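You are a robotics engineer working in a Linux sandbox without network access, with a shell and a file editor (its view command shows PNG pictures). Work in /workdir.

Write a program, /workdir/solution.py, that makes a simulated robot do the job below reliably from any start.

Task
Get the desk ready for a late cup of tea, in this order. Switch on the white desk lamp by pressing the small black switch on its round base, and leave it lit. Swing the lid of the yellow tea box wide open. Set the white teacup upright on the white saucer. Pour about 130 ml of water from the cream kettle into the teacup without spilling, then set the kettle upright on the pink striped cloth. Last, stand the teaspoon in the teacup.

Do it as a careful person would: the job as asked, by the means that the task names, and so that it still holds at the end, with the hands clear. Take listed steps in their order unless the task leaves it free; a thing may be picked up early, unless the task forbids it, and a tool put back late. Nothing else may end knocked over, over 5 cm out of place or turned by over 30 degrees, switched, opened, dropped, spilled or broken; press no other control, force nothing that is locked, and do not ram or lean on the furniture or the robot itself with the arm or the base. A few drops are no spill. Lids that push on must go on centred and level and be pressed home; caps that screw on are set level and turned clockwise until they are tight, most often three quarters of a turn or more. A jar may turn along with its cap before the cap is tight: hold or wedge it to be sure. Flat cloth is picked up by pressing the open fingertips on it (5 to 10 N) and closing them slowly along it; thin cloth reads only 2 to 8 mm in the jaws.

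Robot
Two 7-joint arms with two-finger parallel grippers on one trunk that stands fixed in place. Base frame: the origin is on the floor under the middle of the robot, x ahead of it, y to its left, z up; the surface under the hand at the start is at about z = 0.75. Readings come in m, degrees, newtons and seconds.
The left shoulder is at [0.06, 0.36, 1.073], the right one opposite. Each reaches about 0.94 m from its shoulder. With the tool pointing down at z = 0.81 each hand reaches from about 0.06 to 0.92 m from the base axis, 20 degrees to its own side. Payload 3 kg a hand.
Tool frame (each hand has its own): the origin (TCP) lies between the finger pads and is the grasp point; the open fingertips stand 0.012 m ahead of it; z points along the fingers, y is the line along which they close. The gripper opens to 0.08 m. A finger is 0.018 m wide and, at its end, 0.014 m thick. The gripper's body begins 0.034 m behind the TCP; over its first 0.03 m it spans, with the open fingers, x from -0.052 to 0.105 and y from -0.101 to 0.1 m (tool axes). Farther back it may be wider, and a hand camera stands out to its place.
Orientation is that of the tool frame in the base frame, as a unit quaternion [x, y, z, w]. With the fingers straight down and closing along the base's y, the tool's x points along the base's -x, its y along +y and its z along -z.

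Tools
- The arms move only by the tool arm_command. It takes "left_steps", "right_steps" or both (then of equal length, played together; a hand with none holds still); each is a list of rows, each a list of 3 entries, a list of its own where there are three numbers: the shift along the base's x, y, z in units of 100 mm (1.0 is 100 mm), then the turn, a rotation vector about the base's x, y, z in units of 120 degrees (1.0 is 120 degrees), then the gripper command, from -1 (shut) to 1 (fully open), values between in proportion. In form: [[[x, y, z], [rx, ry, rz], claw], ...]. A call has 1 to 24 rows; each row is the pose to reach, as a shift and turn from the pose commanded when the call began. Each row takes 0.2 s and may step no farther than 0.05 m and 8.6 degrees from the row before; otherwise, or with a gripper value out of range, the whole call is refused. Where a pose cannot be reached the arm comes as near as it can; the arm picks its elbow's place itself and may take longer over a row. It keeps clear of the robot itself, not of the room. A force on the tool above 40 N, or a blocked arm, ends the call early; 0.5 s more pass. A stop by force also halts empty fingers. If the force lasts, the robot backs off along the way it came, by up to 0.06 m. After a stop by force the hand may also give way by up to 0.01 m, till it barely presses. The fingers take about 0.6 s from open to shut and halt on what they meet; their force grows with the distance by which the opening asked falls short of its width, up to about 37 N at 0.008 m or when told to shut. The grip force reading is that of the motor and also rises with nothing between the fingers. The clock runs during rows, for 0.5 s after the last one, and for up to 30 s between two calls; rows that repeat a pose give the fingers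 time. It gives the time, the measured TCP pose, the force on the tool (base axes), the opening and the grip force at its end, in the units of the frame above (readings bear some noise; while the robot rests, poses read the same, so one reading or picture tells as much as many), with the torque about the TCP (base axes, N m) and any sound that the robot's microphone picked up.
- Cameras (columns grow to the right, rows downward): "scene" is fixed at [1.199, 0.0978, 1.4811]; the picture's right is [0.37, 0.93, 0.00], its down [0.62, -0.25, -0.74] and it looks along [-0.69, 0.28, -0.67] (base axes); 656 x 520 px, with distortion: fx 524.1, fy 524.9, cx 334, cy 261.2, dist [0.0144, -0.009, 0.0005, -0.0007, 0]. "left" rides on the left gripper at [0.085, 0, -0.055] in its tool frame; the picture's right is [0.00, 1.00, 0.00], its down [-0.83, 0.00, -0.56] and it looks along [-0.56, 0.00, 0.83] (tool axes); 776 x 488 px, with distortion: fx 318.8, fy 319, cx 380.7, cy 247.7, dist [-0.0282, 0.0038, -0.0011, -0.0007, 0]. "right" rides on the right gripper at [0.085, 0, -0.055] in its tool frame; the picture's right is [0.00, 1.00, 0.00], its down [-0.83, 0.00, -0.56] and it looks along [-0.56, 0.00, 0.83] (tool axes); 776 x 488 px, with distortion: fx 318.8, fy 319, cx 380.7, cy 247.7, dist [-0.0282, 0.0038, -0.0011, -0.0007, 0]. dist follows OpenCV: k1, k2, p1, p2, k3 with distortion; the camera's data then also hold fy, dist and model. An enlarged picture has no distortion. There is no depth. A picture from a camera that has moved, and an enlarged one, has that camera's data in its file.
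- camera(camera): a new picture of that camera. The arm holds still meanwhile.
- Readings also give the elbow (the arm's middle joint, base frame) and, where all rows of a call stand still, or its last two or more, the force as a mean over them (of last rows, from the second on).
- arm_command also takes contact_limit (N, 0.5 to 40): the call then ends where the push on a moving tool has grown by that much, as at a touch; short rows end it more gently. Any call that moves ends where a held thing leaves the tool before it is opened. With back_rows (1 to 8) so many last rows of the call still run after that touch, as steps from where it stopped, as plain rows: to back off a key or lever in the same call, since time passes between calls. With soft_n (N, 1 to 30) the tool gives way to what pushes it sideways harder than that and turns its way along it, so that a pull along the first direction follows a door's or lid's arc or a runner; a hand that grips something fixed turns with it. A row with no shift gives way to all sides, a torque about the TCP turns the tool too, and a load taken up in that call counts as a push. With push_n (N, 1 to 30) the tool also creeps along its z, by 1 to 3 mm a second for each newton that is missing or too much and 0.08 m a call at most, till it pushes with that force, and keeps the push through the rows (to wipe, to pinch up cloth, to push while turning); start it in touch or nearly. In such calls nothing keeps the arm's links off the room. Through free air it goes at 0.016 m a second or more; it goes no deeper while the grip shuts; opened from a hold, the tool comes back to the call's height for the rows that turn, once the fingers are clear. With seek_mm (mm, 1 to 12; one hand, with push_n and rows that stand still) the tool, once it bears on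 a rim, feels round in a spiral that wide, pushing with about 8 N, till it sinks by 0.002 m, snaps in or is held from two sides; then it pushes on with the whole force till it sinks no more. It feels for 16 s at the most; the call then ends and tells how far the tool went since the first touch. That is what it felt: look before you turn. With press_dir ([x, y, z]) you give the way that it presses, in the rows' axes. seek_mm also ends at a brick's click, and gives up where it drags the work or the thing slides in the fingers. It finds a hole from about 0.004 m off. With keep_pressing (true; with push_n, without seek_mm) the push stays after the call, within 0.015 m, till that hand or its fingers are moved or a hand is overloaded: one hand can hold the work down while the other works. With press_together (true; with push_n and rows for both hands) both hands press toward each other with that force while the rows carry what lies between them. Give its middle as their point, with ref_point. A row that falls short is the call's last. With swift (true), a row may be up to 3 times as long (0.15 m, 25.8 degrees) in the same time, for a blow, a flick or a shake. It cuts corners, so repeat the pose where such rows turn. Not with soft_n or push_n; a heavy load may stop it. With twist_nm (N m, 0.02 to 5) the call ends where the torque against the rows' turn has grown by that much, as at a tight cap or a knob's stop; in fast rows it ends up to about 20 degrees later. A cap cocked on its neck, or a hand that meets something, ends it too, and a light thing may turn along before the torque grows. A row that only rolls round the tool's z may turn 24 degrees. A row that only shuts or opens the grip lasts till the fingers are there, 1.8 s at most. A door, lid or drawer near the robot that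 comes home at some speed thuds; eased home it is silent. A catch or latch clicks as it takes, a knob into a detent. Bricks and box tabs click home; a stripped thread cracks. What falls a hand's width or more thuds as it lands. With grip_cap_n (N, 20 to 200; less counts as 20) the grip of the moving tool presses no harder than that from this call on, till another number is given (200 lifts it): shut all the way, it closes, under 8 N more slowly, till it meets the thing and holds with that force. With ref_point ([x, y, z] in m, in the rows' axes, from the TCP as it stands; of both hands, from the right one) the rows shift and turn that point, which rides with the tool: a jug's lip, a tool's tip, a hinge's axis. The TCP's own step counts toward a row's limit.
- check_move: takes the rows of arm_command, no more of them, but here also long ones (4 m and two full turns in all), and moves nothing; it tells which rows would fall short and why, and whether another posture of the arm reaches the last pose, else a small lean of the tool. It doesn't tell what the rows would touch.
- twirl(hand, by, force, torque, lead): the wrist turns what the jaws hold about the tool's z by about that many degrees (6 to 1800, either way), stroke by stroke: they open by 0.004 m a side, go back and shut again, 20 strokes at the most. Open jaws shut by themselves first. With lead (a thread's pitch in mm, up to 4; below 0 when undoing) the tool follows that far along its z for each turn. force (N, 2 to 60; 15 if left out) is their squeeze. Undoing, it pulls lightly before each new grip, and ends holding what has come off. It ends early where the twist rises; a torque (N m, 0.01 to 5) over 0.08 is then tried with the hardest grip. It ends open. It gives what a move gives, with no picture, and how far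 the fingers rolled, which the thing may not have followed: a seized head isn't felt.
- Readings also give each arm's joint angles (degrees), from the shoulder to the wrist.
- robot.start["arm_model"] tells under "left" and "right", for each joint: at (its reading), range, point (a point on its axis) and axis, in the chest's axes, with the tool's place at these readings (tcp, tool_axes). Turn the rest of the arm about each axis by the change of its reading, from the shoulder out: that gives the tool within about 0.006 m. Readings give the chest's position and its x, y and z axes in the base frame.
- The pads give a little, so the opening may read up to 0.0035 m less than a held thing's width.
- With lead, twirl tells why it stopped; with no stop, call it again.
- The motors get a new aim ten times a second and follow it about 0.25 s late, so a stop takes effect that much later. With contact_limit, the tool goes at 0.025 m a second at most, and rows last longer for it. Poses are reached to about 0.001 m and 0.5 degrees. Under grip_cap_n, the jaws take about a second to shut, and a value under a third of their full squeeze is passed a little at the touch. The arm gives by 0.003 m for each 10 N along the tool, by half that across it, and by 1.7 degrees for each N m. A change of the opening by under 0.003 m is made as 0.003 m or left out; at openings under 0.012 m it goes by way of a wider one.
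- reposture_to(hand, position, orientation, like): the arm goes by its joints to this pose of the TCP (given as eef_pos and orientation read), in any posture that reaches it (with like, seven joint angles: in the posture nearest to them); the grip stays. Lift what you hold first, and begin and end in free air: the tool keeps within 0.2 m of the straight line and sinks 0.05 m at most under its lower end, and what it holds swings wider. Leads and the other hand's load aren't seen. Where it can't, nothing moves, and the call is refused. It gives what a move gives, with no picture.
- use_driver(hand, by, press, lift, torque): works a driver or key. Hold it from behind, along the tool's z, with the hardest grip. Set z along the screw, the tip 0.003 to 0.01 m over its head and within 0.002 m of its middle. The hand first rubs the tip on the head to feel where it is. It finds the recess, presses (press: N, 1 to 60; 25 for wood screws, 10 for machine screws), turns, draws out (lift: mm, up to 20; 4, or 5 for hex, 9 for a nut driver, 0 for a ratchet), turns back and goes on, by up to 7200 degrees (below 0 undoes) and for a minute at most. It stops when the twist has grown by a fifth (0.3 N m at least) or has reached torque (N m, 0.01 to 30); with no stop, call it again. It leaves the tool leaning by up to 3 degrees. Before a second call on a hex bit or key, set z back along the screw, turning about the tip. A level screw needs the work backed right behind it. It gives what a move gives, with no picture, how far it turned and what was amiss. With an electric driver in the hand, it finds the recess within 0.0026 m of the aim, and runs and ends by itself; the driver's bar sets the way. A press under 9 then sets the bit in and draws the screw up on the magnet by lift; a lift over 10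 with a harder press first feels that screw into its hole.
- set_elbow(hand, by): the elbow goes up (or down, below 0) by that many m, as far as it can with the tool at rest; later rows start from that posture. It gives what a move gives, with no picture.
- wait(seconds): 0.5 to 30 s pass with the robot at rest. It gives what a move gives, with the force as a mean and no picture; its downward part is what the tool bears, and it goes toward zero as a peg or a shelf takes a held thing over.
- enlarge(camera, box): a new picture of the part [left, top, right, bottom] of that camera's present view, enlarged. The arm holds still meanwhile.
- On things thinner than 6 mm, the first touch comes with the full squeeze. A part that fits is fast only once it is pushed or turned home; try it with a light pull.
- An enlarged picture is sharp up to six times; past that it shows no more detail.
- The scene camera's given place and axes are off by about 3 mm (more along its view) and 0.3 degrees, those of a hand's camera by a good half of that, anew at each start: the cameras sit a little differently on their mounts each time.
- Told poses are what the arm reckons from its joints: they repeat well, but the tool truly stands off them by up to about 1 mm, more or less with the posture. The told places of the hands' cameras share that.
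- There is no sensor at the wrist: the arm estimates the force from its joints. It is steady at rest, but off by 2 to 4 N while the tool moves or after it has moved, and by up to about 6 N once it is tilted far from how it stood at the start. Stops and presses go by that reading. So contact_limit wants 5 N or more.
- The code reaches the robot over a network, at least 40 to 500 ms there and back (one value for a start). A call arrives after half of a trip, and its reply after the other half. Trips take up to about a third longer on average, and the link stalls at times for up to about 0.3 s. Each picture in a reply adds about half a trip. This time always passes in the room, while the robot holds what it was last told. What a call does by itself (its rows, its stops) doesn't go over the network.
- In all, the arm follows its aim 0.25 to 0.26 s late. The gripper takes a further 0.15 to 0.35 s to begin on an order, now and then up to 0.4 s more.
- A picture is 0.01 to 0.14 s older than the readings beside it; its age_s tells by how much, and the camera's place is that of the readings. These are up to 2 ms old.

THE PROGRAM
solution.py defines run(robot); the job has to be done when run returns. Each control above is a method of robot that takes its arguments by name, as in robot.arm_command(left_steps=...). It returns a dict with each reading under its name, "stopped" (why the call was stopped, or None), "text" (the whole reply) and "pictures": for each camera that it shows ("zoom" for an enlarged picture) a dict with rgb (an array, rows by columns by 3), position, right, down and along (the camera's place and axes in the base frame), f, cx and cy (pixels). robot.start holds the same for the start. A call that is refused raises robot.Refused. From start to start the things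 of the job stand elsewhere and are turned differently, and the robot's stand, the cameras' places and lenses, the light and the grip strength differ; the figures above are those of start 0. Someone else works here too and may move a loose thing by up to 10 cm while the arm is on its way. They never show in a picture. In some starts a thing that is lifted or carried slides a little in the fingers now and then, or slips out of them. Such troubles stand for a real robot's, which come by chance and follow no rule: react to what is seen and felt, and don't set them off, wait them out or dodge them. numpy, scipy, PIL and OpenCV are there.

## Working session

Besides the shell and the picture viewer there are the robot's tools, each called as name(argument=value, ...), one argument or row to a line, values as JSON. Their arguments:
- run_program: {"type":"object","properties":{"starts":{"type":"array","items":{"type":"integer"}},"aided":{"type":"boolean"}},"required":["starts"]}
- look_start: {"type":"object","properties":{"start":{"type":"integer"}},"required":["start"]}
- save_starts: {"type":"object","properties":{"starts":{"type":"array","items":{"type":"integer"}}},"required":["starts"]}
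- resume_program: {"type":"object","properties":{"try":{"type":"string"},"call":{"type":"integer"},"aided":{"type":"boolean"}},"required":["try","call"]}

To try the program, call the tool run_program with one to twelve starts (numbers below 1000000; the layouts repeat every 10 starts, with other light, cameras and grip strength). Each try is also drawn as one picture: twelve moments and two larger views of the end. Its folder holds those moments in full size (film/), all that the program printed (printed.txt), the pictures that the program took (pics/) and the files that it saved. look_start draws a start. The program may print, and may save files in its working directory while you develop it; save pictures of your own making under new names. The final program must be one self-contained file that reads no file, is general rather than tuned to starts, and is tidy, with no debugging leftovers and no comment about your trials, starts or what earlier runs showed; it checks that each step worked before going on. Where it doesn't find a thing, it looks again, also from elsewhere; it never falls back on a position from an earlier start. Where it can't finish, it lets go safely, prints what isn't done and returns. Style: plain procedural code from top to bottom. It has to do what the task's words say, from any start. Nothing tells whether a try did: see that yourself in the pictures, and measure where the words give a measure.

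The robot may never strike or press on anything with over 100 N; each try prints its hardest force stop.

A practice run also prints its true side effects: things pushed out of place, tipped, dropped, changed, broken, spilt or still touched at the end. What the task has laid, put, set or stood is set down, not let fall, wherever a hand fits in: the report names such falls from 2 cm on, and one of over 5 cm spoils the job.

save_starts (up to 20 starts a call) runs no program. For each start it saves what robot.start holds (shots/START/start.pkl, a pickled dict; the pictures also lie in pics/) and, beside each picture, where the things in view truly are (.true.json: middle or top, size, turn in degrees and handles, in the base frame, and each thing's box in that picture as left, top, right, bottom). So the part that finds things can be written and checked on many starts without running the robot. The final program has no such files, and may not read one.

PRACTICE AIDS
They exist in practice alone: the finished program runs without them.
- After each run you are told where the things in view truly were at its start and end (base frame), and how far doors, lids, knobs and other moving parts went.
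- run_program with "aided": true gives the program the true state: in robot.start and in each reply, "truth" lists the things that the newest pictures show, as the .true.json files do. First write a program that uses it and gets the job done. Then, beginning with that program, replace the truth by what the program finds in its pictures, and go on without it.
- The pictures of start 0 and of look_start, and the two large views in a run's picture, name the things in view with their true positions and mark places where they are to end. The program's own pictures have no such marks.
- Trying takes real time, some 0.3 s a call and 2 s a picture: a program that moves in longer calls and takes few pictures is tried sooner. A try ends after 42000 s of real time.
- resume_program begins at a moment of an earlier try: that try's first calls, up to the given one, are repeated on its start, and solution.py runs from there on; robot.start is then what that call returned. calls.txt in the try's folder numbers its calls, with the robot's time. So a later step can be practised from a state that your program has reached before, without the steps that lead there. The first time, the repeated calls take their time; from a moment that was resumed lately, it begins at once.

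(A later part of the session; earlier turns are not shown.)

```bash
cd /workdir && cat dev/src/c_things.py dev/src/m_hands.py dev/src/n_steps.py
```

```text
# ---------------------------------------------------------------- the things' bulk

# Each thing has its own frame: z up from its foot, x towards the handle, the spoon's bowl, the
# box's opening edge or the lamp's shade. Cylinders are given by their two ends and their radius.
BULK = {
    "kettle": [((0, 0, 0), (0, 0, 0.06), 0.079), ((0, 0, 0.06), (0, 0, 0.12), 0.074),
               ((0, 0, 0.12), (0, 0, 0.165), 0.069), ((0, 0, 0.165), (0, 0, 0.206), 0.064),
               ((-0.06, 0, 0.17), (-0.06, 0, 0.199), 0.022), ((-0.015, 0, 0.2), (-0.015, 0, 0.229), 0.014),
               ((0.06, 0, 0.181), (0.125, 0, 0.181), 0.013), ((0.129, 0, 0.04), (0.124, 0, 0.18), 0.014),
               ((0.07, 0, 0.04), (0.125, 0, 0.05), 0.014), ((0.053, -0.092, 0.01), (0.053, -0.092, 0.028), 0.02)],
    "cup": [((0, 0, 0), (0, 0, 0.063), 0.044), ((0.056, 0, 0.01), (0.056, 0, 0.057), 0.014)],
    "saucer": [((0, 0, 0), (0, 0, 0.021), 0.076)],
    "box": [((0, y, 0), (0, y, 0.051), 0.039) for y in (-0.022, 0.022)],
    "lid": [((-0.045, y, 0.05), (-0.045, y, 0.112), 0.022) for y in (-0.03, 0, 0.03)],
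    "lamp base": [((0, 0, 0), (0, 0, 0.02), 0.087)],
    "lamp": [((0, 0, 0), (0, 0, 0.06), 0.022), ((0, 0, 0.04), (-0.047, 0, 0.28), 0.026),
             ((-0.055, 0, 0.26), (0.18, 0, 0.41), 0.026), ((0.175, 0, 0.455), (0.2, 0, 0.38), 0.04),
             ((0.203, 0, 0.385), (0.226, 0, 0.32), 0.078)],
}
TRUNK = [(np.array([-0.05, 0, 0.6]), np.array([-0.05, 0, 1.9]), 0.06)]
# Balls that wrap a thing that is carried.
LOADS = {
    "kettle": np.array([[*p, 0.011] for p in ring(0.068, 0.01, 22)] + [[*p, 0.012] for p in ring(0.05, 0.19, 12)]
                       + [[0, 0, 0.072, 0.073], [0, 0, 0.105, 0.07], [0, 0, 0.14, 0.066], [-0.068, 0, 0.188, 0.011],
                          [-0.015, 0, 0.216, 0.013], [0.053, -0.092, 0.02, 0.02], [0.1, 0, 0.04, 0.014]]
                       + [[0.127, 0, z, 0.015] for z in (0.05, 0.08, 0.11, 0.14, 0.17)]),
    "cup": np.array([[0, 0, 0.038, 0.04], [0.054, 0, 0.038, 0.016]] + [[*p, 0.008] for p in ring(0.037, 0.056, 10)]),
    "spoon": np.array([[x, 0, 0.006, 0.005] for x in (-0.066, -0.045, 0, 0.02)] + [[x, 0, 0.008, 0.011] for x in (0.04, 0.058)]),
}
# What the jaws read when they hold a thing, and how far they are opened to take it.
WIDTHS = {"kettle": (0.018, 0.028), "cup": (0.0015, 0.009), "spoon": (0.001, 0.012)}
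OPENINGS = {"kettle": 0.046, "cup": 0.03, "spoon": 0.024}

SWITCH = np.array([0.029, 0.0466, 0.025])
HINGE = np.array([-0.03, 0, 0.05])
WELL = 0.006
SPOUT = np.array([-0.079, 0, 0.196])
TOE = np.array([-0.071, 0, 0])
SPOON_TIP = np.array([0.07, 0, 0.008])


def obstacles():
    """The cylinders, in the base frame, of all that stands about and is not in a hand."""
    things = dict(state["things"])
    things["lamp base"] = things.get("lamp")
    things["lid"] = things.get("box") if state["lid open"] else None
    cylinders = {"trunk": TRUNK}
    for name, shape in BULK.items():
        if things.get(name) is not None and name not in (state["left"]["holds"], state["right"]["holds"]):
            cylinders[name] = [(*placed([foot, top], things[name]), radius) for foot, top, radius in shape]
    return cylinders


def load_of(name, grip):
    """The thing's balls in the tool frame; grip is the tool's pose in the thing's frame."""
    return np.column_stack([placed(LOADS[name][:, :3], inverse(grip)), LOADS[name][:, 3]])


def sight_gap(eyes, points, centres, radii):
    """How far the lines from the eyes to the points pass from the nearest ball: (eyes, points)."""
    rays = points[None] - eyes[:, None]
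    lengths = np.linalg.norm(rays, axis=-1, keepdims=True)
    offsets = centres[None] - eyes[:, None]
    along = (rays / lengths) @ np.swapaxes(offsets, 1, 2)
    beyond = along - np.clip(along, 0, lengths)
    squares = (offsets ** 2).sum(axis=-1)[:, None] - along ** 2 + beyond ** 2
    return (np.sqrt(np.maximum(squares, 0)) - radii).min(axis=-1)


# ---------------------------------------------------------------- what the steps share

def camera_pose(eye, target, down):
    """The tool's pose that puts its camera at eye, looking at target, with this way down in the picture."""
    along = unit(target - eye)
    down = unit(down - along * (down @ along))
    axes = np.column_stack([np.cross(down, along), down, along]) @ CAMERA_AXES.T
    return eye - axes @ CAMERA_PLACE, axes


def lookouts(hand, eyes, target, cost):
    """Plans, best first, that point the hand's camera at target and leave the scene camera its view."""
    choices = []
    for eye in eyes:
        across = unit(np.cross(UP, target - eye) + 1e-6)
        choices += [dict(pose=camera_pose(eye, target, down), cost=cost(eye) + extra)
                    for down, extra in ((UP + 0.1 * np.cross(across, UP), 0), (across, 0.1), (-across, 0.1))]
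    plans = open_plans(choices, hands=(hand,), seeds=6, floor=0.1)
    watched = np.array([target] + [pose[0] + 0.04 * UP for pose in state["things"].values()])
    for plan in plans:
        centres, radii = arm_balls(hand, plan["first"][None])
        hidden = sight_gap(state["scene eye"][None], watched, centres[0], radii)[0] < 0.05
        plan["cost"] += 0.3 * hidden[0] + 0.15 * hidden[1:].sum()
    return sorted(plans, key=worth, reverse=True)


def go_home(hand):
    """Take the arm high up on its own side, where its camera overlooks the desk."""
    arm = state[hand]
    if "home" not in arm:
        side = 1 if hand == "left" else -1
        known = [pose[0] for pose in state["things"].values()] or [np.array([0.55, 0, DESK])]
        eyes = [np.array([x, side * y, z]) for x in (0.15, 0.25, 0.35) for y in (0.5, 0.58, 0.66) for z in (1.3, 1.4)]
        plans = lookouts(hand, eyes, np.mean(known, axis=0), lambda eye: eye[0] - abs(eye[1]))
        if not plans:
            raise Failed(f"no resting place for the {hand} arm")
        arm["home"] = plans[0]["first"]
    if np.abs(posture(hand) - arm["home"]).max() > 0.1:
        travel(hand, arm["home"])


def best(plans, what):
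    if not plans:
        raise Failed(f"no way to {what}")
    return plans[0]


def approach(name, planner, plans=None):
    """Take a hand to where its plan begins, and look at the thing from there and from each of the plan's stations.

    Gives the plan and a function that moves a planned pose along with where the thing turned out to be.
    """
    for _ in range(5):
        plan, thought = best(plans or planner(), f"get at the {name}"), state["things"][name]
        hand, way_back, plans = plan["hand"], [], None

        def follow_thing(pose):
            return joined(state["things"][name], joined(inverse(thought), pose))

        set_jaws(hand, plan["opening"])
        travel(hand, plan["first"])
        for station in [None, *plan.get("stations", ())]:
            if station is not None:
                way_back.insert(0, pose_of(hand))
                move(hand, follow_thing(station))
            if not look_closely(name, hand) or not near(follow_thing(plan["aim"]), plan["aim"], 0.02, np.radians(15)):
                break
        else:
            return plan, follow_thing
        if way_back:
            move(hand, *way_back)
        go_home(hand)
        survey(name)
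    raise Failed(f"the {name} was never where it had been seen")


def plan_grasp(name, grips, stations):
    """Plans that end with the open fingers round the thing.

    Each of the grips is a dict: the tool's pose in the thing's frame, a cost and perhaps the nudge that the
    closing fingers give the thing. A station lies so far back and up from the grip.
    """
    choices = []
    for option in grips:
        aim = joined(joined(state["things"][name], option.get("nudge", UNMOVED)), option["grip"])
        first, *others = [raised(backed(aim, back), up) for back, up in stations]
        choices.append(dict(option, pose=first, stations=others, aim=aim, opening=OPENINGS[name]))
    plans = open_plans(choices, seeds=max(16, 500 // len(choices)), opening=OPENINGS[name])
    return extend(plans, "in", lambda plan: [dict(way=[*plan["stations"], plan["aim"]])],
                  touching=(name,), floor=None, opening=OPENINGS[name])


def plan_carry(plans, name, leg, options, count=30, touching=()):
    """Add a leg with the thing in the hand; options(plan, its pose) lists dicts with the thing's stops."""
    def tool_options(plan):
        return [{**option, leg + " stops": option["stops"], "way": [joined(stop, plan["grip"]) for stop in option["stops"]]}
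                for option in options(plan, joined(plan["pose"], inverse(plan["grip"])))]

    return extend(plans, leg, tool_options, count, touching=touching, gone=(name,), floor=None,
                  opening=np.mean(WIDTHS[name]), load=lambda plan: load_of(name, plan["grip"]))


def plan_release(plans, name, touching=()):
    return extend(plans, "out", lambda plan: [dict(way=[backed(plan["pose"], 0.07)])],
                  touching=touching, gone=(name,), floor=None, opening=OPENINGS[name])


def plan_held(hand):
    return plan_from_here(hand, grip=state[hand]["grip"])


def grasp(name, planner, plans=None):
    """Take a thing in the fingers. Gives the plan and the function that fits its poses to the thing."""
    plan, follow_thing = approach(name, planner, plans)
    hand, aim = plan["hand"], follow_thing(plan["aim"])
    if name == "spoon":
        if glide(hand, raised(aim, -0.005), step=0.001, contact_limit=6):
            move(hand, raised(pose_of(hand), 0.0015))
    else:
        move(hand, aim, step=0.008, contact_limit=10)
    if not WIDTHS[name][0] < set_jaws(hand, 0) < WIDTHS[name][1]:
        set_jaws(hand, OPENINGS[name])
        raise Failed(f"the fingers missed the {name}")
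    grip = joined(inverse(joined(state["things"][name], plan.get("nudge", UNMOVED))), pose_of(hand))
    state[hand].update(holds=name, trail=[pose_of(hand)], grip=grip, load=load_of(name, grip))
    return plan, follow_thing


def check_hold(hand):
    """Make sure that the thing is still in the fingers, and see how it sits in them now."""
    arm = state[hand]
    name = arm["holds"]
    if not WIDTHS[name][0] < reading(hand, "width") < WIDTHS[name][1]:
        arm["trail"] = []
        raise Failed(f"the {name} slipped out of the fingers")
    look_at_load(hand)
    arm["load"] = load_of(name, arm["grip"])


def held_pose(hand):
    return joined(pose_of(hand), inverse(state[hand]["grip"]))


def carry(hand, *poses, **options):
    """Take what the hand holds through these poses of its own, on a way that has to be free."""
    way = [joined(pose, state[hand]["grip"]) for pose in poses]
    move(hand, *way, **options)
    state[hand]["trail"] += way


def lower(hand, pose, spare=0.008):
    """Let what the hand holds down on to its pose, or that much deeper, until it touches."""
    glide(hand, raised(joined(pose, state[hand]["grip"]), -spare), step=0.0015, contact_limit=6)


def let_go(hand):
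    """Open the fingers and draw them back."""
    arm = state[hand]
    name = arm["holds"]
    state["things"][name] = held_pose(hand)
    arm.update(holds=None, load=np.zeros((0, 4)), trail=[])
    set_jaws(hand, OPENINGS[name], rows=5)
    move(hand, backed(pose_of(hand), 0.07), step=0.008)


def withdraw(hand):
    """After a failed attempt: put back what the hand holds, the way it came, and take the hand clear."""
    arm = state[hand]
    if arm["holds"]:
        if arm["trail"]:
            glide(hand, *arm["trail"][::-1], step=0.008, angle=0.04, contact_limit=20)
        let_go(hand)
    elif room(hand, posture(hand)[None])[0] < 0.015:
        glide(hand, backed(pose_of(hand), 0.06), step=0.008, contact_limit=15)
    go_home(hand)


def plan_shift(name, grasps, goals, ways, planner, least):
    """Plans to set a thing at one of the goals, where the planner finds more ease than least.

    ways(pose, goal) lists dicts with the thing's stops.
    """
    was, chosen = state["things"][name], []
    for goal in goals:
        plans = plan_release(plan_carry(grasps, name, "shift", lambda plan, pose: ways(pose, goal)), name)
        if plans:
            state["things"][name] = goal
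            ease = min(plans[0]["ease"] + 0.3, max([plan["ease"] for plan in planner()], default=0))
            state["things"][name] = was
            if ease > least + 0.1:
                least, chosen = ease, plans
        if least > 0.6:
            break
    return chosen


def make_room(planner, name, shift_planner, wanted):
    """The planner's plans; while they have less ease than wanted, the named thing is shifted first."""
    plans = planner()
    for _ in range(2):
        ease = plans[0]["ease"] if plans else 0
        shifts = shift_planner(ease) if ease < wanted and name in state["things"] else []
        if not shifts:
            break
        plan, follow_thing = grasp(name, lambda: shift_planner(0), shifts)
        hand, stops = plan["hand"], [follow_thing(stop) for stop in plan["shift stops"]]
        if name == "kettle":
            carry(hand, *stops, step=0.008, angle=0.06, rest=2)
        else:
            carry(hand, *stops[:-1], raised(stops[-1], 0.008), step=0.012, angle=0.08)
            check_hold(hand)
            lower(hand, stops[-1], spare=0.005)
        let_go(hand)
        seen = look_closely(name, hand)
        go_home(hand)
        if not seen:
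            survey(name)
        plans = planner()
    return plans


# ---------------------------------------------------------------- the lamp

def plan_lamp():
    """Press with the shut fingers or, for more reach, with the lower finger of the open hand."""
    switch, plans = placed(SWITCH, state["things"]["lamp"]), []
    for opening, leans, rolls in ((0, (0, 15, 30, 42, 52), (0, 160, 180, 200)), (0.08, (45, 52, 60), (160, 175, 185, 200))):
        choices = []
        for lean, turn, roll in np.radians(list(product(leans, range(0, 360, 15), rolls))):
            fingers = heading(turn) * np.sin(lean) - UP * np.cos(lean)
            axes = spin(fingers, roll) @ tool_axes(fingers, heading(turn + np.pi / 2))
            low = -np.clip(axes[2, :2] / 0.3, -1, 1)
            corner = [0.007 * low[0], np.sign(low[1]) * 0.047 + 0.003 * low[1] if opening else 0.009 * low[1], 0.012]
            aim = switch - axes @ corner, axes
            choices.append(dict(pose=raised(backed(aim, 0.06), 0.015), aim=aim, opening=opening, cost=0.35 * lean + opening))
        plans += extend(open_plans(choices, count=400, seeds=12, opening=opening, floor=0.03), "press",
                        lambda plan: [dict(way=[raised(plan["aim"], 0.01), raised(plan["aim"], -0.004)])],
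                        touching=("lamp base",), floor=None, opening=opening)
    return best_plans(plans, 1)


def switch_on_lamp():
    plan, follow_thing = approach("lamp", plan_lamp)
    hand, aim = plan["hand"], follow_thing(plan["aim"])
    start = pose_of(hand)
    for force in (14, 22, 30):
        if lamp_is_lit():
            break
        move(hand, raised(aim, 0.008), step=0.012)
        glide(hand, raised(aim, -0.018), step=0.0015, contact_limit=force)
        move(hand, raised(aim, 0.01), start, step=0.012)
    go_home(hand)
    if not lamp_is_lit():
        raise Failed("the lamp stayed dark")


# ---------------------------------------------------------------- the tea box

def lid_way(lean, side, push):
    """In the box's frame: tool poses that hook the lid's edge with the fingertips and swing it back."""
    axes = tool_axes([-np.sin(lean), 0, -np.cos(lean)], np.array([0, 1.0, 0]))
    corner = axes @ [0.008, 0, 0.011]
    way = [(0.037, 0.039), (0.03 - push, 0.039), (0.03 - push, 0.048)]
    for angle in np.radians(np.arange(10, 115, 13)):
        radius = np.interp(angle, np.radians([0, 30, 60, 114]), [0.06, 0.055, 0.052, 0.045])
        way.append((HINGE[0] - push + radius * np.cos(angle - 0.03), HINGE[2] + radius * np.sin(angle - 0.03)))
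    way += [(-0.03, 0.105), (0, 0.14)]
    return [(np.array([x, side, z]) - corner, axes) for x, z in way]


def plan_lid():
    choices = []
    for lean in np.radians([12, 20, 30, 40, 48]):
        for side in (0, -0.012, 0.012):
            way = [joined(state["things"]["box"], pose) for pose in lid_way(lean, side, 0.004)]
            choices.append(dict(pose=raised(backed(way[0], 0.03), 0.04), aim=way[1], swing=way, opening=0,
                                cost=abs(lean - 0.75) + 25 * abs(side)))
    return extend(open_plans(choices, seeds=40, opening=0, gone=("lid",)), "swing", lambda plan: [dict(way=plan["swing"])],
                  touching=("box",), gone=("lid",), floor=None, opening=0)


def open_tea_box():
    plan, follow_thing = approach("box", plan_lid, make_room(plan_lid, "cup", plan_cup_shift, 0.05))
    hand, way = plan["hand"], [follow_thing(pose) for pose in plan["swing"]]
    state["lid open"] = True
    move(hand, way[0], step=0.008, contact_limit=10)
    glide(hand, way[1], step=0.002, contact_limit=6)
    move(hand, *way[2:-2], step=0.003, rest=2, contact_limit=15)
    move(hand, *way[-2:], step=0.01)
    opened = lid_angle(hand)
    go_home(hand)
    if opened < np.radians(95):
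        raise Failed(f"the lid is open by {np.degrees(opened):.0f} degrees only")


# ---------------------------------------------------------------- the cup

def plan_cup_grasp():
    """Grips from above on the cup's wall, away from its handle."""
    grips = [dict(grip=(heading(turn) * 0.0405 + UP * 0.053, tool_axes(-UP - 0.15 * heading(turn), side * heading(turn))),
                  cost=0.1 * max(0, np.cos(turn))) for turn, side in product(np.radians(range(60, 301, 20)), (1, -1))]
    return plan_grasp("cup", grips, ((0.07, 0), (0.028, 0)))


def plan_cup_shift(least):
    """Plans that set the cup a little farther from the tea box."""
    cup, goals = state["things"]["cup"], []
    for distance, turn in product((0.05, 0.09), np.radians([0, 40, -40, 80, -80])):
        goal = standing(cup[0] + distance * heading(bearing(cup[0] - state["things"]["box"][0]) + turn), yaw_of(cup))
        if desk_is_bare([point for point in placed(ring(0.04, 0, 10), goal) if np.linalg.norm(point - cup[0]) > 0.05]):
            goals.append(goal)
    return plan_shift("cup", plan_cup_grasp(), goals, lambda pose, goal: [dict(stops=[raised(pose, 0.02), raised(goal, 0.02), goal])],
                      plan_lid, least)


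def plan_cup_way(plans):
    """Add the way on to the saucer: low over the desk, straight or round what stands between."""
    goal = state["things"]["saucer"][0]

    def over(plan, cup):
        yaw, aside, found = yaw_of(cup), np.cross(UP, unit(goal - cup[0] + 1e-6)), []
        to_kettle = unit(state["things"].get("kettle", cup)[0] - goal + 1e-6)
        for height, detour, turn in product((0.034, 0.125), (0, -0.06, 0.06, -0.13, 0.13), (0, -0.7, 0.7, -1.5, 1.5)):
            stops = [standing(cup[0], yaw, height), standing((cup[0] + goal) / 2 + detour * aside, yaw + turn / 2, height),
                     standing(goal, yaw + turn, height), standing(goal, yaw + turn, 0.034)]
            crowding = max(0, heading(yaw + turn) @ to_kettle - 0.3)
            found.append(dict(stops=stops, cost=5 * height + abs(detour) + 0.1 * abs(turn) + 0.6 * crowding))
        return found

    plans = plan_carry(plans, "cup", "over", over, touching=("saucer",))
    plans = plan_carry(plans, "cup", "on", lambda plan, cup: [dict(stops=[raised(cup, -0.028)])], touching=("saucer",))
    return plan_release(plans, "cup", touching=("saucer",))


def cup_is_on_saucer(within):
    return np.linalg.norm((state["things"]["cup"][0] - state["things"]["saucer"][0])[:2]) < within


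def set_cup_on_saucer():
    hand = grasp("cup", lambda: plan_cup_way(plan_cup_grasp()))[0]["hand"]
    state["free spots"].append(state["things"]["cup"][0])
    carry(hand, raised(held_pose(hand), 0.015), step=0.005)
    for _ in range(4):
        check_hold(hand)
        survey("saucer", hand)
        carry(hand, *best(plan_cup_way(plan_held(hand)), "carry the cup to the saucer")["over stops"], step=0.012, angle=0.06)
        check_hold(hand)
        if look_closely("saucer", hand) and np.linalg.norm((state["things"]["saucer"][0] - held_pose(hand)[0])[:2]) < 0.02:
            break
    else:
        raise Failed("the saucer was never where it had been seen")
    seat = standing(state["things"]["saucer"][0], yaw_of(held_pose(hand)), WELL)
    carry(hand, raised(seat, 0.02), raised(seat, 0.008), step=0.006)
    lower(hand, seat)
    let_go(hand)
    seen = look_closely("cup", hand) and look_closely("saucer", hand)
    go_home(hand)
    if not seen or not cup_is_on_saucer(0.008):
        raise Failed("the cup does not stand in the middle of the saucer")
```

```bash
cd /workdir && cat dev/src/o_kettle.py dev/src/p_pour.py dev/src/q_spoon.py dev/stub.py dev/truth.py dev/e20.py dev/off.py dev/ovl.py dev/exp.sh
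```

```text
# ---------------------------------------------------------------- the kettle

# The fingers hold the full kettle only near its balance, so it is rocked on to its toe and
# carried tipped forward, well short of where it pours.
CARRY_TILT = np.radians(46)
CARRY_HEIGHT = 0.055


def kettle_grips():
    """Grips on the upright of the handle, from either side, closing in the handle's plane."""
    bar, grips = unit([-0.055, 0, 1]), []
    for side in (1, -1):
        for pitch, skew in np.radians([(0, 20), (0, 30), (15, 23), (30, 26)]):
            level = side * np.array([0, 1.0, 0]) * np.cos(skew) - np.cross([0, 1, 0], bar) * np.sin(skew)
            fingers = level * np.cos(pitch) - bar * np.sin(pitch)
            for camera_up in (1, -1) if pitch == 0 else (1,):
                axes = tool_axes(fingers, camera_up * np.cross(level, bar))
                grips.append(dict(grip=(np.array([0.125, 0, 0.14]) - 0.003 * fingers, axes),
                                  cost=0.3 * pitch + (skew - 0.35) + 0.15 * (camera_up < 0)))
    return grips


def carry_stops(kettle, goal, turn, rise):
    """The kettle's poses from where it hangs until its toe is at goal, turned, and arching by rise."""
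    toe, yaw = placed(TOE, kettle), yaw_of(kettle)
    return [tipped(TOE, toe + part * (goal - toe) + rise * min(1, 3 * part, 3 - 3 * part) * UP, yaw + part * turn, CARRY_TILT)
            for part in np.linspace(0, 1, 7)[1:]]


def pouring(yaw, tilt, clearance):
    """The kettle's pose with its spout over the cup, as low as the cup and the toe's clearance allow."""
    cup = state["things"]["cup"][0]
    over_toe = (spin([0, 1, 0], -tilt) @ (SPOUT - TOE))[2] + 0.008
    height = max(DESK + clearance + over_toe, cup[2] + 0.084)
    return tipped(SPOUT, np.r_[cup[:2], height] + 0.02 * heading(yaw), yaw, tilt)


def plan_kettle():
    return plan_lift(plan_grasp("kettle", kettle_grips(), ((0.1, 0.04), (0.06, 0), (0.03, 0))))


def plan_lift(plans):
    def options(plan, kettle):
        toe, yaw, found = placed(TOE, kettle), yaw_of(kettle), []
        for turn in np.radians([0, -25, 25, -50, 50]):
            stops = [tipped(TOE, toe, yaw + turn * np.clip(1.5 * part - 0.3, 0, 1), CARRY_TILT * part)
                     for part in np.linspace(0, 1, 7)[1:]]
            found.append(dict(stops=stops + [raised(stops[-1], CARRY_HEIGHT)], cost=0.4 * abs(turn)))
        return found

    return plan_pour(plan_carry(plans, "kettle", "lift", options, count=20))


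def plan_pour(plans):
    def over(plan, kettle):
        found = []
        for turn in np.radians(np.arange(-200, 201, 20)):
            yaw = yaw_of(kettle) + turn
            goal = placed(TOE, pouring(yaw, CARRY_TILT, CARRY_HEIGHT))
            found += [dict(stops=carry_stops(kettle, goal, turn, rise), cost=0.05 * abs(turn) + 2 * rise) for rise in (0, 0.07)]
        return found

    def tilting(plan, kettle):
        yaw = yaw_of(kettle)
        clearance = 0.014 if desk_is_bare(placed(ring(0.05, 0, 8, (0.17, 0)), standing(state["things"]["cup"][0], yaw))) else 0.044
        stops = [pouring(yaw, tilt, clearance) for tilt in np.radians([46, 55, 65, 75, 84, 65, 46])]
        return [dict(stops=stops + [kettle], clearance=clearance, cost=5 * clearance)]

    plans = plan_carry(plans, "kettle", "over", over, count=100)
    rim = placed(ring(0.035, 0.06, 8), state["things"]["cup"])
    for plan in plans:
        centres, radii = arm_balls(plan["hand"], plan["joints"][None], 0.026, load_of("kettle", plan["grip"]))
        plan["cost"] += 0.3 * (sight_gap(state["scene eye"][None], rim, centres[0], radii).min() < 0.01)
    return plan_rest(plan_carry(plans, "kettle", "pour", tilting, count=20, touching=("cup",)))


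def plan_rest(plans):
    cloth = state["things"]["cloth"][0] + 0.005 * UP

    def over(plan, kettle):
        found = []
        for turn in np.radians(np.arange(-160, 161, 20)):
            goal = placed(TOE, standing(cloth, yaw_of(kettle) + turn, CARRY_HEIGHT))
            handle = cloth + 0.11 * heading(yaw_of(kettle) + turn)
            crowding = sum(max(0, 0.25 - np.linalg.norm(handle - state["things"][name][0])) for name in ("spoon", "cup")
                           if name in state["things"])
            found += [dict(stops=carry_stops(kettle, goal, turn, rise), cost=0.05 * abs(turn) + 2 * (rise + crowding))
                      for rise in (0, 0.07)]
        return found

    def landing(plan, kettle):
        toe = np.r_[placed(TOE, kettle)[:2], cloth[2]]
        return [dict(stops=[tipped(TOE, toe, yaw_of(kettle), tilt) for tilt in np.linspace(CARRY_TILT, 0, 6)])]

    plans = plan_carry(plan_carry(plans, "kettle", "rest", over, count=100), "kettle", "land", landing)
    return plan_release(plans, "kettle")


def plan_kettle_turn(least):
    """Plans that turn the kettle where it stands, by the top of its handle."""
    kettle, grips = state["things"]["kettle"], []
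    for lean, roll, side in product(np.radians([0, 15, 30]), np.radians([0, -22, 22]), (1, -1)):
        axes = spin([1, 0, 0], roll) @ tool_axes([-np.sin(lean), 0, -np.cos(lean)], np.array([0, side, 0.0]))
        grips.append(dict(grip=(np.array([0.088, 0, 0.181]) - 0.002 * axes[:, 2], axes), cost=0.2 * lean + 0.4 * abs(roll)))
    goals = [standing(kettle[0], yaw_of(kettle) + turn) for turn in np.radians([35, -35, 65, -65, 95, -95, 125, -125, 160, -160])]

    def ways(pose, goal):
        turn = wrap(yaw_of(goal) - yaw_of(pose))
        return [dict(stops=[standing(goal[0], yaw_of(pose) + part * turn) for part in np.linspace(0, 1, 13)[1:]])]

    return plan_shift("kettle", plan_grasp("kettle", grips, ((0.07, 0), (0.03, 0))), goals, ways, plan_kettle, least)


def lift_kettle():
    plan, follow_thing = grasp("kettle", plan_kettle, make_room(plan_kettle, "kettle", plan_kettle_turn, 0.45))
    state["free spots"].append(state["things"]["kettle"][0])
    carry(plan["hand"], *[follow_thing(stop) for stop in plan["lift stops"]], step=0.012, angle=0.045, rest=2)
    return plan["hand"]


def bring_kettle_to_cup(hand):
    """Gives the plan that the pouring is to follow."""
    for _ in range(4):
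        check_hold(hand)
        survey("cup", "saucer")
        if not cup_is_on_saucer(0.025):
            raise Failed("the cup no longer stands on the saucer")
        plan, cup = best(plan_pour(plan_held(hand)), "bring the kettle to the cup"), state["things"]["cup"]
        carry(hand, *plan["over stops"], step=0.014, angle=0.06, rest=2)
        check_hold(hand)
        survey("cup")
        if np.linalg.norm(state["things"]["cup"][0] - cup[0]) < 0.015:
            return plan
    raise Failed("the cup was never where it had been seen")


def set_kettle_on_cloth(hand):
    for _ in range(4):
        check_hold(hand)
        survey("cloth")
        plan, cloth = best(plan_rest(plan_held(hand)), "bring the kettle to the cloth"), state["things"]["cloth"]
        carry(hand, *plan["rest stops"], step=0.014, angle=0.06, rest=2)
        check_hold(hand)
        survey("cloth")
        if np.linalg.norm(state["things"]["cloth"][0] - cloth[0]) < 0.02:
            break
    landing = plan["land stops"]
    carry(hand, raised(landing[0], 0.012), step=0.008, angle=0.03)
    lower(hand, landing[0], spare=0.012)
    toe, yaw = placed(TOE, held_pose(hand)), yaw_of(landing[0])
    carry(hand, *[tipped(TOE, toe, yaw, tilt) for tilt in np.linspace(CARRY_TILT, 0.05, 8)[1:]], step=0.012, angle=0.045)
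    carry(hand, tipped(TOE, toe, yaw, 0), angle=0.015, rest=2)
    let_go(hand)
    look_closely("kettle", hand)
    go_home(hand)


def pour_and_rest():
    hand = lift_kettle()
    pour(hand, bring_kettle_to_cup(hand))
    set_kettle_on_cloth(hand)


# ---------------------------------------------------------------- pouring

WATER = 130
# Water goes on running for about this long after the last weighing.
RUN_ON = 1.2


def weighing(hand):
    """A time and the load then, in grams. Its zero shifts with each move, so only changes at rest count."""
    reply = note(state["robot"].wait(seconds=0.5))
    return reply["clock"] - 0.25, -reading(hand, "mean force")[2] / 0.00981


def flow_of(weighings):
    times, loads = np.array(weighings).T
    return max(0.0, -np.polyfit(times - times[0], loads, 1)[0])


def pour(hand, plan):
    """Tip the kettle step by step, and weigh what runs out while it is held still."""
    yaw, tilt = yaw_of(plan["over stops"][-1]), np.radians(50)
    flow, flow_before, last_time = 0.0, 0.0, 0.0
    while state["poured"] + RUN_ON * flow < WATER and tilt < np.radians(79):
        carry(hand, pouring(yaw, tilt, plan["clearance"]), step=0.008, angle=0.03, rest=1)
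        weighings = [weighing(hand) for _ in range(2)]
        flow = flow_of(weighings)
        before = state["poured"] + (flow + flow_before) / 2 * (weighings[0][0] - last_time if last_time else 0)
        while True:
            amount = before + weighings[0][1] - weighings[-1][1]
            if amount + RUN_ON * flow >= WATER or (flow < 7 and len(weighings) > 2) or flow + state["poured"] < 3:
                break
            weighings.append(weighing(hand))
            flow = flow_of(weighings[-4:])
        if state["poured"] or weighings[0][1] - weighings[-1][1] > 6:
            state["poured"], flow_before, last_time = amount, flow, weighings[-1][0]
        log('tilt', round(np.degrees(tilt),1), 'poured %.0f flow %.1f'%(state["poured"], flow), np.round(weighings,1).tolist())
        watch()
        tilt += np.radians(1.5 if state["poured"] else 2.5)
    state["poured"] += RUN_ON * flow
    carry(hand, pouring(yaw, tilt - np.radians(12), plan["clearance"]), step=0.02, angle=0.08, rest=4)
    watch()
    carry(hand, plan["over stops"][-1], step=0.01, angle=0.05)


# ---------------------------------------------------------------- the spoon

def plan_spoon_grasp(kinds):
    """Grips from above on the spoon's handle. Fingers that stand askew turn the spoon as they close.

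    A kind is a side (1 has the camera over the handle, -1 over the bowl) and the fingers' lean towards the bowl.
    """
    grips, spot = [], np.array([-0.024, 0, 0])
    for skew in np.radians([0, 22, -22, 42, -42]):
        nudge = spot - spin(UP, skew) @ spot, spin(UP, skew)
        if skew and not desk_is_bare(placed(ring(0.015, 0, 8, (0.055, 0)), joined(state["things"]["spoon"], nudge))):
            continue
        for side, lean in kinds:
            lean = np.radians(lean)
            axes = tool_axes([np.sin(lean), 0, -np.cos(lean)], np.array([0, side, 0.0]))
            place = spot + (0.001 + 0.009 * abs(np.sin(lean))) * UP - 0.012 * axes[:, 2]
            grips.append(dict(grip=(place, axes), nudge=nudge, cost=0.5 * abs(lean - 0.2) + 0.5 * abs(skew)))
    return plan_grasp("spoon", grips, ((0.07, 0), (0.02, 0)))


def spoon_in_cup(yaw, pitch, height=0.0):
    """The spoon's pose with its tip on the cup's floor and its handle raised by pitch."""
    return tipped(SPOON_TIP, state["things"]["cup"][0] + (0.009 + height) * UP + 0.006 * heading(yaw), yaw, -pitch)


def plan_spoon():
    return plan_spoon_way(plan_spoon_grasp([(1, 0), (1, 12), (1, 22), (-1, 22), (-1, 30)]))


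def plan_spoon_way(plans):
    def over(plan, spoon):
        tip, yaw, found = placed(SPOON_TIP, spoon), yaw_of(spoon), []
        for turn, height in product(np.radians(range(-180, 181, 20)), (0.1, 0.17)):
            above = spoon_in_cup(yaw + turn, np.radians(58), 0.08)
            goal = placed(SPOON_TIP, above)
            stops = [tipped(SPOON_TIP, np.r_[(tip + part * (goal - tip))[:2], DESK + height], yaw + part * turn, -part * np.radians(58))
                     for part in np.linspace(0, 1, 5)]
            found.append(dict(stops=stops + [above], cost=0.05 * abs(turn) + 2 * height))
        return found

    def into(plan, spoon):
        return [dict(stops=[spoon_in_cup(yaw_of(spoon), np.radians(pitch)) for pitch in (58, 54)])]

    plans = plan_carry(plan_carry(plans, "spoon", "over", over), "spoon", "into", into, touching=("cup", "saucer"))
    return plan_release(plans, "spoon", touching=("cup",))


def plan_spoon_shift(least):
    """Plans that lay the spoon where the kettle or the cup stood."""
    def ways(spoon, goal):
        middle = (spoon[0] + goal[0]) / 2
        aside, yaw = np.cross(UP, unit(goal[0] - spoon[0] + 1e-6)), yaw_of(spoon) + wrap(yaw_of(goal) - yaw_of(spoon)) / 2
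        return [dict(stops=[raised(spoon, height), standing(middle + detour * aside, yaw, height), raised(goal, height), goal], cost=height)
                for height, detour in ((0.09, 0), (0.09, 0.12), (0.09, -0.12), (0.25, 0))]

    goals = [standing(spot, yaw_of(state["things"]["spoon"]) + turn)
             for turn in np.radians([0, 45, -45, 90, -90, 135, -135, 179]) for spot in state["free spots"][::-1]]
    grasps = plan_spoon_grasp([(side, side * lean) for side in (1, -1) for lean in (-30, -15, 0, 12, 22)])
    return plan_shift("spoon", grasps, goals, ways, plan_spoon, least)


def stand_spoon_in_cup():
    hand = grasp("spoon", plan_spoon, make_room(plan_spoon, "spoon", plan_spoon_shift, 0.25))[0]["hand"]
    carry(hand, raised(held_pose(hand), 0.015), step=0.005)
    for _ in range(4):
        check_hold(hand)
        survey("cup")
        cup = state["things"]["cup"]
        stops = best(plan_spoon_way(plan_held(hand)), "bring the spoon to the cup")["over stops"]
        carry(hand, *stops, step=0.015, angle=0.08)
        check_hold(hand)
        if look_closely("cup", hand) and np.linalg.norm(state["things"]["cup"][0] - cup[0]) < 0.015:
            break
    else:
        raise Failed("the cup was never where it had been seen")
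    yaw = yaw_of(stops[-1])
    carry(hand, *[spoon_in_cup(yaw, np.radians(58), height) for height in (0.08, 0.012)], step=0.008)
    carry(hand, spoon_in_cup(yaw, np.radians(54)), step=0.003, angle=0.02, rest=2)
    let_go(hand)
    stands = spoon_stands(hand)
    go_home(hand)
    if not stands:
        raise Failed("the spoon does not stand in the cup")

CAMERA_PLACE=np.array([0.085,0,-0.055])
CAMERA_AXES=np.column_stack([[0,1,0],np.cross(unit([-0.5625,0,0.8268]),[0,1,0]),unit([-0.5625,0,0.8268])])
def desk_is_bare(p): return True
import pickle,json
DUMP=[]
def shot(cam,tag):
    r=note(state['robot'].camera(camera=cam)); pic=r['pictures'][cam]
    DUMP.append(dict(cam=cam,tag=tag,position=list(map(float,pic['position'])),truth=dict(TR),lid=state['lid open'],
        arms={h:dict(q=posture(h),pose=pose_of(h),width=float(reading(h,'width')),holds=state[h]['holds'],grip=state[h].get('grip')) for h in HANDS}))
    pickle.dump(DUMP,open('dump.pkl','wb')); return pic
def refresh(*names):
    T=true_things()
    for n in names or T:
        if n in T and n not in (state['left']['holds'],state['right']['holds']): state['things'][n]=T[n]
def survey(*names):
    for cam in ('scene',)+tuple(n for n in names if n in HANDS): shot(cam,'survey '+' '.join(names))
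    refresh()
def look_closely(name,hand):
    shot(hand,'close '+name); refresh(name); return True
def say(tag,*names):
    log(tag,*[{k:v for k,v in TR[n].items() if k in('centre','yaw','tilt','now','foot_top_z')} for n in names])
FULL={'cup':'teacup','kettle':'kettle','spoon':'teaspoon'}
def look_at_load(hand):
    n=state[hand]['holds']; shot(hand,'load '+n); p=held_pose(hand)
    say('load %s w %.4f F %s T %s believed %s yaw %.0f tilt %.0f'%(n,reading(hand,'width'),reading(hand,'force'),reading(hand,'torque'),placed([{'cup':0.013,'kettle':0.031,'spoon':0}[n],0,{'cup':0.031,'kettle':0.098,'spoon':0.007}[n]],p).round(3),np.degrees(bearing(p[1][:,0])),np.degrees(np.arccos(p[1][2,2].clip(-1,1)))),FULL[n])
def lamp_is_lit():
    shot('scene','lit?'); state['presses']=state.get('presses',0)+1; r=state['readings']; say('lit?','desk lamp switch'); return state['presses']>1
def lid_angle(hand):
    shot(hand,'lid angle'); say('lid','tea box lid','tea box'); refresh('box'); return np.radians(TR['tea box lid']['now'])
def spoon_stands(hand):
    shot(hand,'spoon stands'); say('spoon','teaspoon','teacup'); return True
def watch():
    if state['poured']: pz('scene',state['robot'].start['pictures']['scene'],state['things']['cup'][0]+0.04*UP,0.085)
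def log(*a):
    with open('log.txt','a') as f: print('[%.1f s, %.0f real]'%(state['readings']['clock'],time.time()-T0),*a,file=f)
T0=time.time()
_play=play
def play(hand,poses,**o):
    s=_play(hand,poses,**o); r=state['readings']
    extra=[l for l in r['text'].split('\n') if not l.startswith(('left_','right_','chest','clock','stops so','hardest')) and 'joints allow' not in l]
    if extra: log('     ',[e[:70] for e in extra],'F',reading(hand,'force'),'off',(1000*(pose_of(hand)[0]-poses[-1][0])).round(1))
    return s
_best=best
def best(plans,what):
    p=_best(plans,what); log('  plan',what,p['hand'],'ease %.2f cost %.2f nudge %.0f'%(p['ease'],p['cost'],np.degrees(yaw_of(p.get('nudge',UNMOVED))))); return p
_weighing=weighing
def weighing(hand):
    w=_weighing(hand); r=state['readings']
    log('   W',r[hand+'_mean force'],r[hand+'_force'],r[hand+'_torque'],[l for l in r['text'].split('\n') if 'heard' in l]); return w


# ---- dev only
import time
TR={}
_note=note
def note(reply):
    for t in reply.get('truth',[]) or []: TR[t['name']]=t
    return _note(reply)
def true_things(T=None):
    T=T or TR; out={}
    def f(n,name,off):
        if n in T:
            a=np.radians(T[n]['yaw']); out[name]=standing((np.array(T[n]['centre'])-off*heading(a))[:2],a,T[n]['foot_top_z'][0]-DESK)
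    f('kettle','kettle',0.031); f('teacup','cup',0.013); f('saucer','saucer',0); f('teaspoon','spoon',0)
    if 'dish cloth' in T:
        c=np.array(T['dish cloth']['corners']); out['cloth']=standing(c.mean(axis=0)[:2],bearing(c[1]-c[0]))
    l=T.get('tea box lid')
    if l:
        fr=-unit(np.cross(l['axis'],UP)); a=bearing(fr); out['box']=standing((np.array(l['pivot'])+0.030*fr)[:2],a)
        if 'tea box' in T:
            b=np.radians(T['tea box']['yaw']); a=b+np.round((a-b)/(np.pi/2))*np.pi/2
            out['box']=standing(np.array(T['tea box']['centre'][:2]),a)
    if 'desk lamp switch' in T and l:
        if 'lampyaw' not in state: state['lampyaw']=np.round(a/(np.pi/4))*(np.pi/4)-np.radians(55)
        ya=state['lampyaw']; sw=np.array(T['desk lamp switch']['centre'])
        out['lamp']=standing((sw-0.055*heading(ya+np.radians(58)))[:2],ya)
    return out
def begin(robot):
    state.update({'robot':robot,'random':np.random.default_rng(0),'things':{},'lid open':False,'free spots':[],'poured':0}); note(robot.start)
    learn_arms(robot.start if 'arm_model' in robot.start else ARMS); state['things'].update(true_things())
    for h in HANDS: state[h]['opening']=float(reading(h,'width'))
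    state['scene eye']=np.array((robot.start['pictures'] if 'scene' in robot.start.get('pictures',{}) else robot.camera(camera='scene')['pictures'])['scene']['position'])
def snap(cam='scene'):
    return note(state['robot'].camera(camera=cam))['pictures'][cam]
def weigh(h,tag=''):
    r=note(state['robot'].wait(seconds=1.0)); print(tag,'F',r[h+'_mean force'],'T',r[h+'_torque'],'w',r[h+'_width'],'gf',r[h+'_grasp_force'],'t',r['clock'])
def pz(cam,pic,P,rad):
    d=np.asarray(P,float)-pic['position']; z=d@pic['along']; c=np.array([pic['cx']+pic['f']*(d@pic['right'])/z,pic['cy']+pic['f']*(d@pic['down'])/z]); s=pic['f']*rad/z
    H,W=pic['rgb'].shape[:2]
    box=[int(max(0,c[0]-s)),int(max(0,c[1]-s)),int(min(W,c[0]+s)),int(min(H,c[1]+s))]
    return note(state['robot'].enlarge(camera=cam,box=box))['pictures']['zoom']
ARMS={'arm_model': {'left': {'at': [32.52, -4.5, 4.87, 114.24, 0.42, 70.22, 37.25], 'range': [[-164.0, 164.0], [-99.0, 99.0], [-164.0, 164.0], [6.0, 174.0], [-164.0, 164.0], [-33.0, 179.0], [-209.0, 119.0]], 'point': [[0.06, 0.36, 0.0], [0.06, 0.36, 0.0], [0.0391, 0.3733, 0.315], [0.1044, 0.3234, 0.3215], [0.414, 0.0873, 0.2693], [0.414, 0.0873, 0.2693], [0.4841, 0.034, 0.1623]], 'axis': [[0.0, 0.0, -1.0], [0.5376, 0.8432, 0.0], [0.0661, -0.0421, -0.9969], [0.607, 0.7947, 0.0067], [-0.7493, 0.5695, 0.338], [0.605, 0.7962, -0.0003], [-0.0002, 0.0005, 1.0]], 'slides': [False, False, False, False, False, False, False], 'tcp': [0.4841, 0.034, 0.0623], 'tool_axes': [[-1.0, -0.0003, -0.0002], [-0.0003, 1.0, -0.0005], [0.0002, -0.0005, -1.0]]}, 'right': {'at': [1.83, -35.05, 1.13, 150.73, 0.98, 64.26, 2.54], 'range': [[-164.0, 164.0], [-99.0, 99.0], [-164.0, 164.0], [6.0, 174.0], [-164.0, 164.0], [-33.0, 179.0], [-209.0, 119.0]], 'point': [[0.06, -0.36, 0.0], [0.06, -0.36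, 0.0], [-0.1214, -0.3658, 0.2587], [-0.0539, -0.362, 0.3061], [0.3275, -0.3447, 0.214], [0.3275, -0.3447, 0.214], [0.4155, -0.3407, 0.1071]], 'axis': [[0.0, 0.0, 1.0], [-0.0319, 0.9995, 0.0], [-0.574, -0.0183, 0.8187], [-0.048, 0.9988, -0.0113], [0.9004, 0.0384, -0.4334], [-0.0406, 0.9992, 0.0041], [0.0008, 0.0042, -1.0]], 'slides': [False, False, False, False, False, False, False], 'tcp': [0.4156, -0.3403, 0.0071], 'tool_axes': [[-1.0, 0.0037, -0.0008], [0.0037, 1.0, 0.0042], [0.0008, 0.0042, -1.0]]}}, 'chest position': [0.0, -0.0001, 1.073], 'chest axes': [[1.0, 0.0, 0.0], [0.0, 1.0, 0.0], [0.0, 0.0, 1.0]]}
def run(robot):
    begin(robot)
    for h in HANDS: go_home(h)
    for c in ('scene',)+HANDS: shot(c,'home')
    for step in (switch_on_lamp,open_tea_box,set_cup_on_saucer,pour_and_rest,stand_spoon_in_cup):
        for attempt in range(3):
            say(step.__name__); ok=True
            try: step()
            except Failed as e:
                print('FAILED',step.__name__,e); log('FAILED',e); ok=False
                for h in HANDS: withdraw(h)
            for c in ('scene',)+HANDS: shot(c,'home')
            watch(); refresh(); say('   after','kettle','teacup')
            if ok or (step is pour_and_rest and state['poured']): break
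        if not ok: break
    print('poured',state['poured'],'real',time.time()-T0)
import sys; sys.path.insert(0,"/workdir/dev")
import pickle,json,glob,os
for f in sorted(glob.glob('/workdir/dev/src/[a-y]_*.py'))+['/workdir/dev/truth.py']+(['/workdir/dev/stub.py'] if os.environ.get('STUB','1')=='1' else []): exec(compile(open(f).read(),f,'exec'))
np.set_printoptions(precision=3,suppress=True,linewidth=200)
class Refused(Exception): pass
class Fake:
    Refused=Refused
    def __init__(s,i):
        s.start=pickle.load(open(f'/workdir/shots/{i}/start.pkl','rb')); s.start['truth']=[t for c in ('scene','left','right') for t in json.load(open(f'/workdir/shots/{i}/pics/000_{c}.true.json'))['things']]
def load_start(i):
    state.clear(); TR.clear(); r=Fake(i); begin(r); return r
def put(hand,q):
    R=dict(state['readings']); p,a=tool_pose(hand,q); R[hand+'_joint angles']=np.degrees(q); R[hand+'_eef_pos']=p; R[hand+'_orientation']=Rotation.from_matrix(a).as_quat(); state['readings']=R
def fake_travel(hand,goal):
    route=find_route(hand,goal) or find_route(hand,goal,0.012)
    if not route: print('   NO ROUTE',hand)
    put(hand,goal); return route
_extend=extend
def verbose():
    global extend
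    def extend(plans,leg,options,count=30,**kw):
        out=_extend(plans,leg,options,count,**kw); print('      ',leg,len(plans),'->',len(out),'best ease %.2f'%max([p['ease'] for p in out] or [0]),'(in %.2f)'%max([p['ease'] for p in plans] or [0])); return out
def why(hand,q,opening=None,load=None,gone=()):
    c,r=arm_balls(hand,q[None],opening,load); c=c[0]; out=[]
    for n,cy in obstacles().items():
        if n in gone: continue
        g=np.array([cylinder_gap(c[9:],*y)-r[9:] for y in cy]); k=np.unravel_index(g.argmin(),g.shape)
        if g.min()<0.03: out.append((n,int(k[0]),int(k[1])+9,round(float(g.min())*1000)))
    return out,'lim',int(np.degrees(limit_room(hand,q))),'low',int(1000*(c[9:,2]-r[9:]-DESK).min())
def trace(p,leg,q,pose,**kw):
    tr,able=follow(p['hand'],q[None],[[pose,*p[leg]]])
    for k in range(0,tr.shape[1],max(1,tr.shape[1]//10)): print('   ',k,np.degrees(tr[0,k]).round(),why(p['hand'],tr[0,k],**kw))
exec(open('/workdir/dev/off.py').read())
from grid import load,project
def run_pics(run):
    D=pickle.load(open(f'/workdir/runs/{run}/dump.pkl','rb')); P=[p for p in sorted(glob.glob(f'/workdir/runs/{run}/pics/*.png')) if 'zoom' not in p and '/000_' not in p]
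    return list(zip(D,P))
ims=[]
for run,n in (('028_start10','145'),('028_start10','105'),('027_start2','134'),('027_start2','100'),('028_start15','015'),('028_start19','015')):
    load_start(int(run.split('start')[1]))
    d,p=[(d,p) for d,p in run_pics(run) if p.endswith(n+'_scene.png')][0]; pic=load(p); im=pic['rgb'][:,:,::-1].copy()
    for h in HANDS:
        c,r=arm_balls(h,d['arms'][h]['q'][None],d['arms'][h]['width'])
        for cc,rr in zip(c[0][9:],r[9:]):
            z=(cc-pic['position'])@pic['along']
            if z>0.1: cv2.circle(im,tuple(int(x) for x in project(pic,cc)),int(pic['f']*rr/z),(0,0,255),1)
    ims.append(im)
cv2.imwrite('view/a.png',np.vstack([np.hstack(ims[:3]),np.hstack(ims[3:])]))
#!/bin/bash
# exp.sh experiment.py : solution.py = sources (without main) + dev helpers + experiment
cd /workdir; cat $(ls dev/src/[a-y]_*.py) dev/truth.py "$@" > solution.py; python3 -m py_compile solution.py
```

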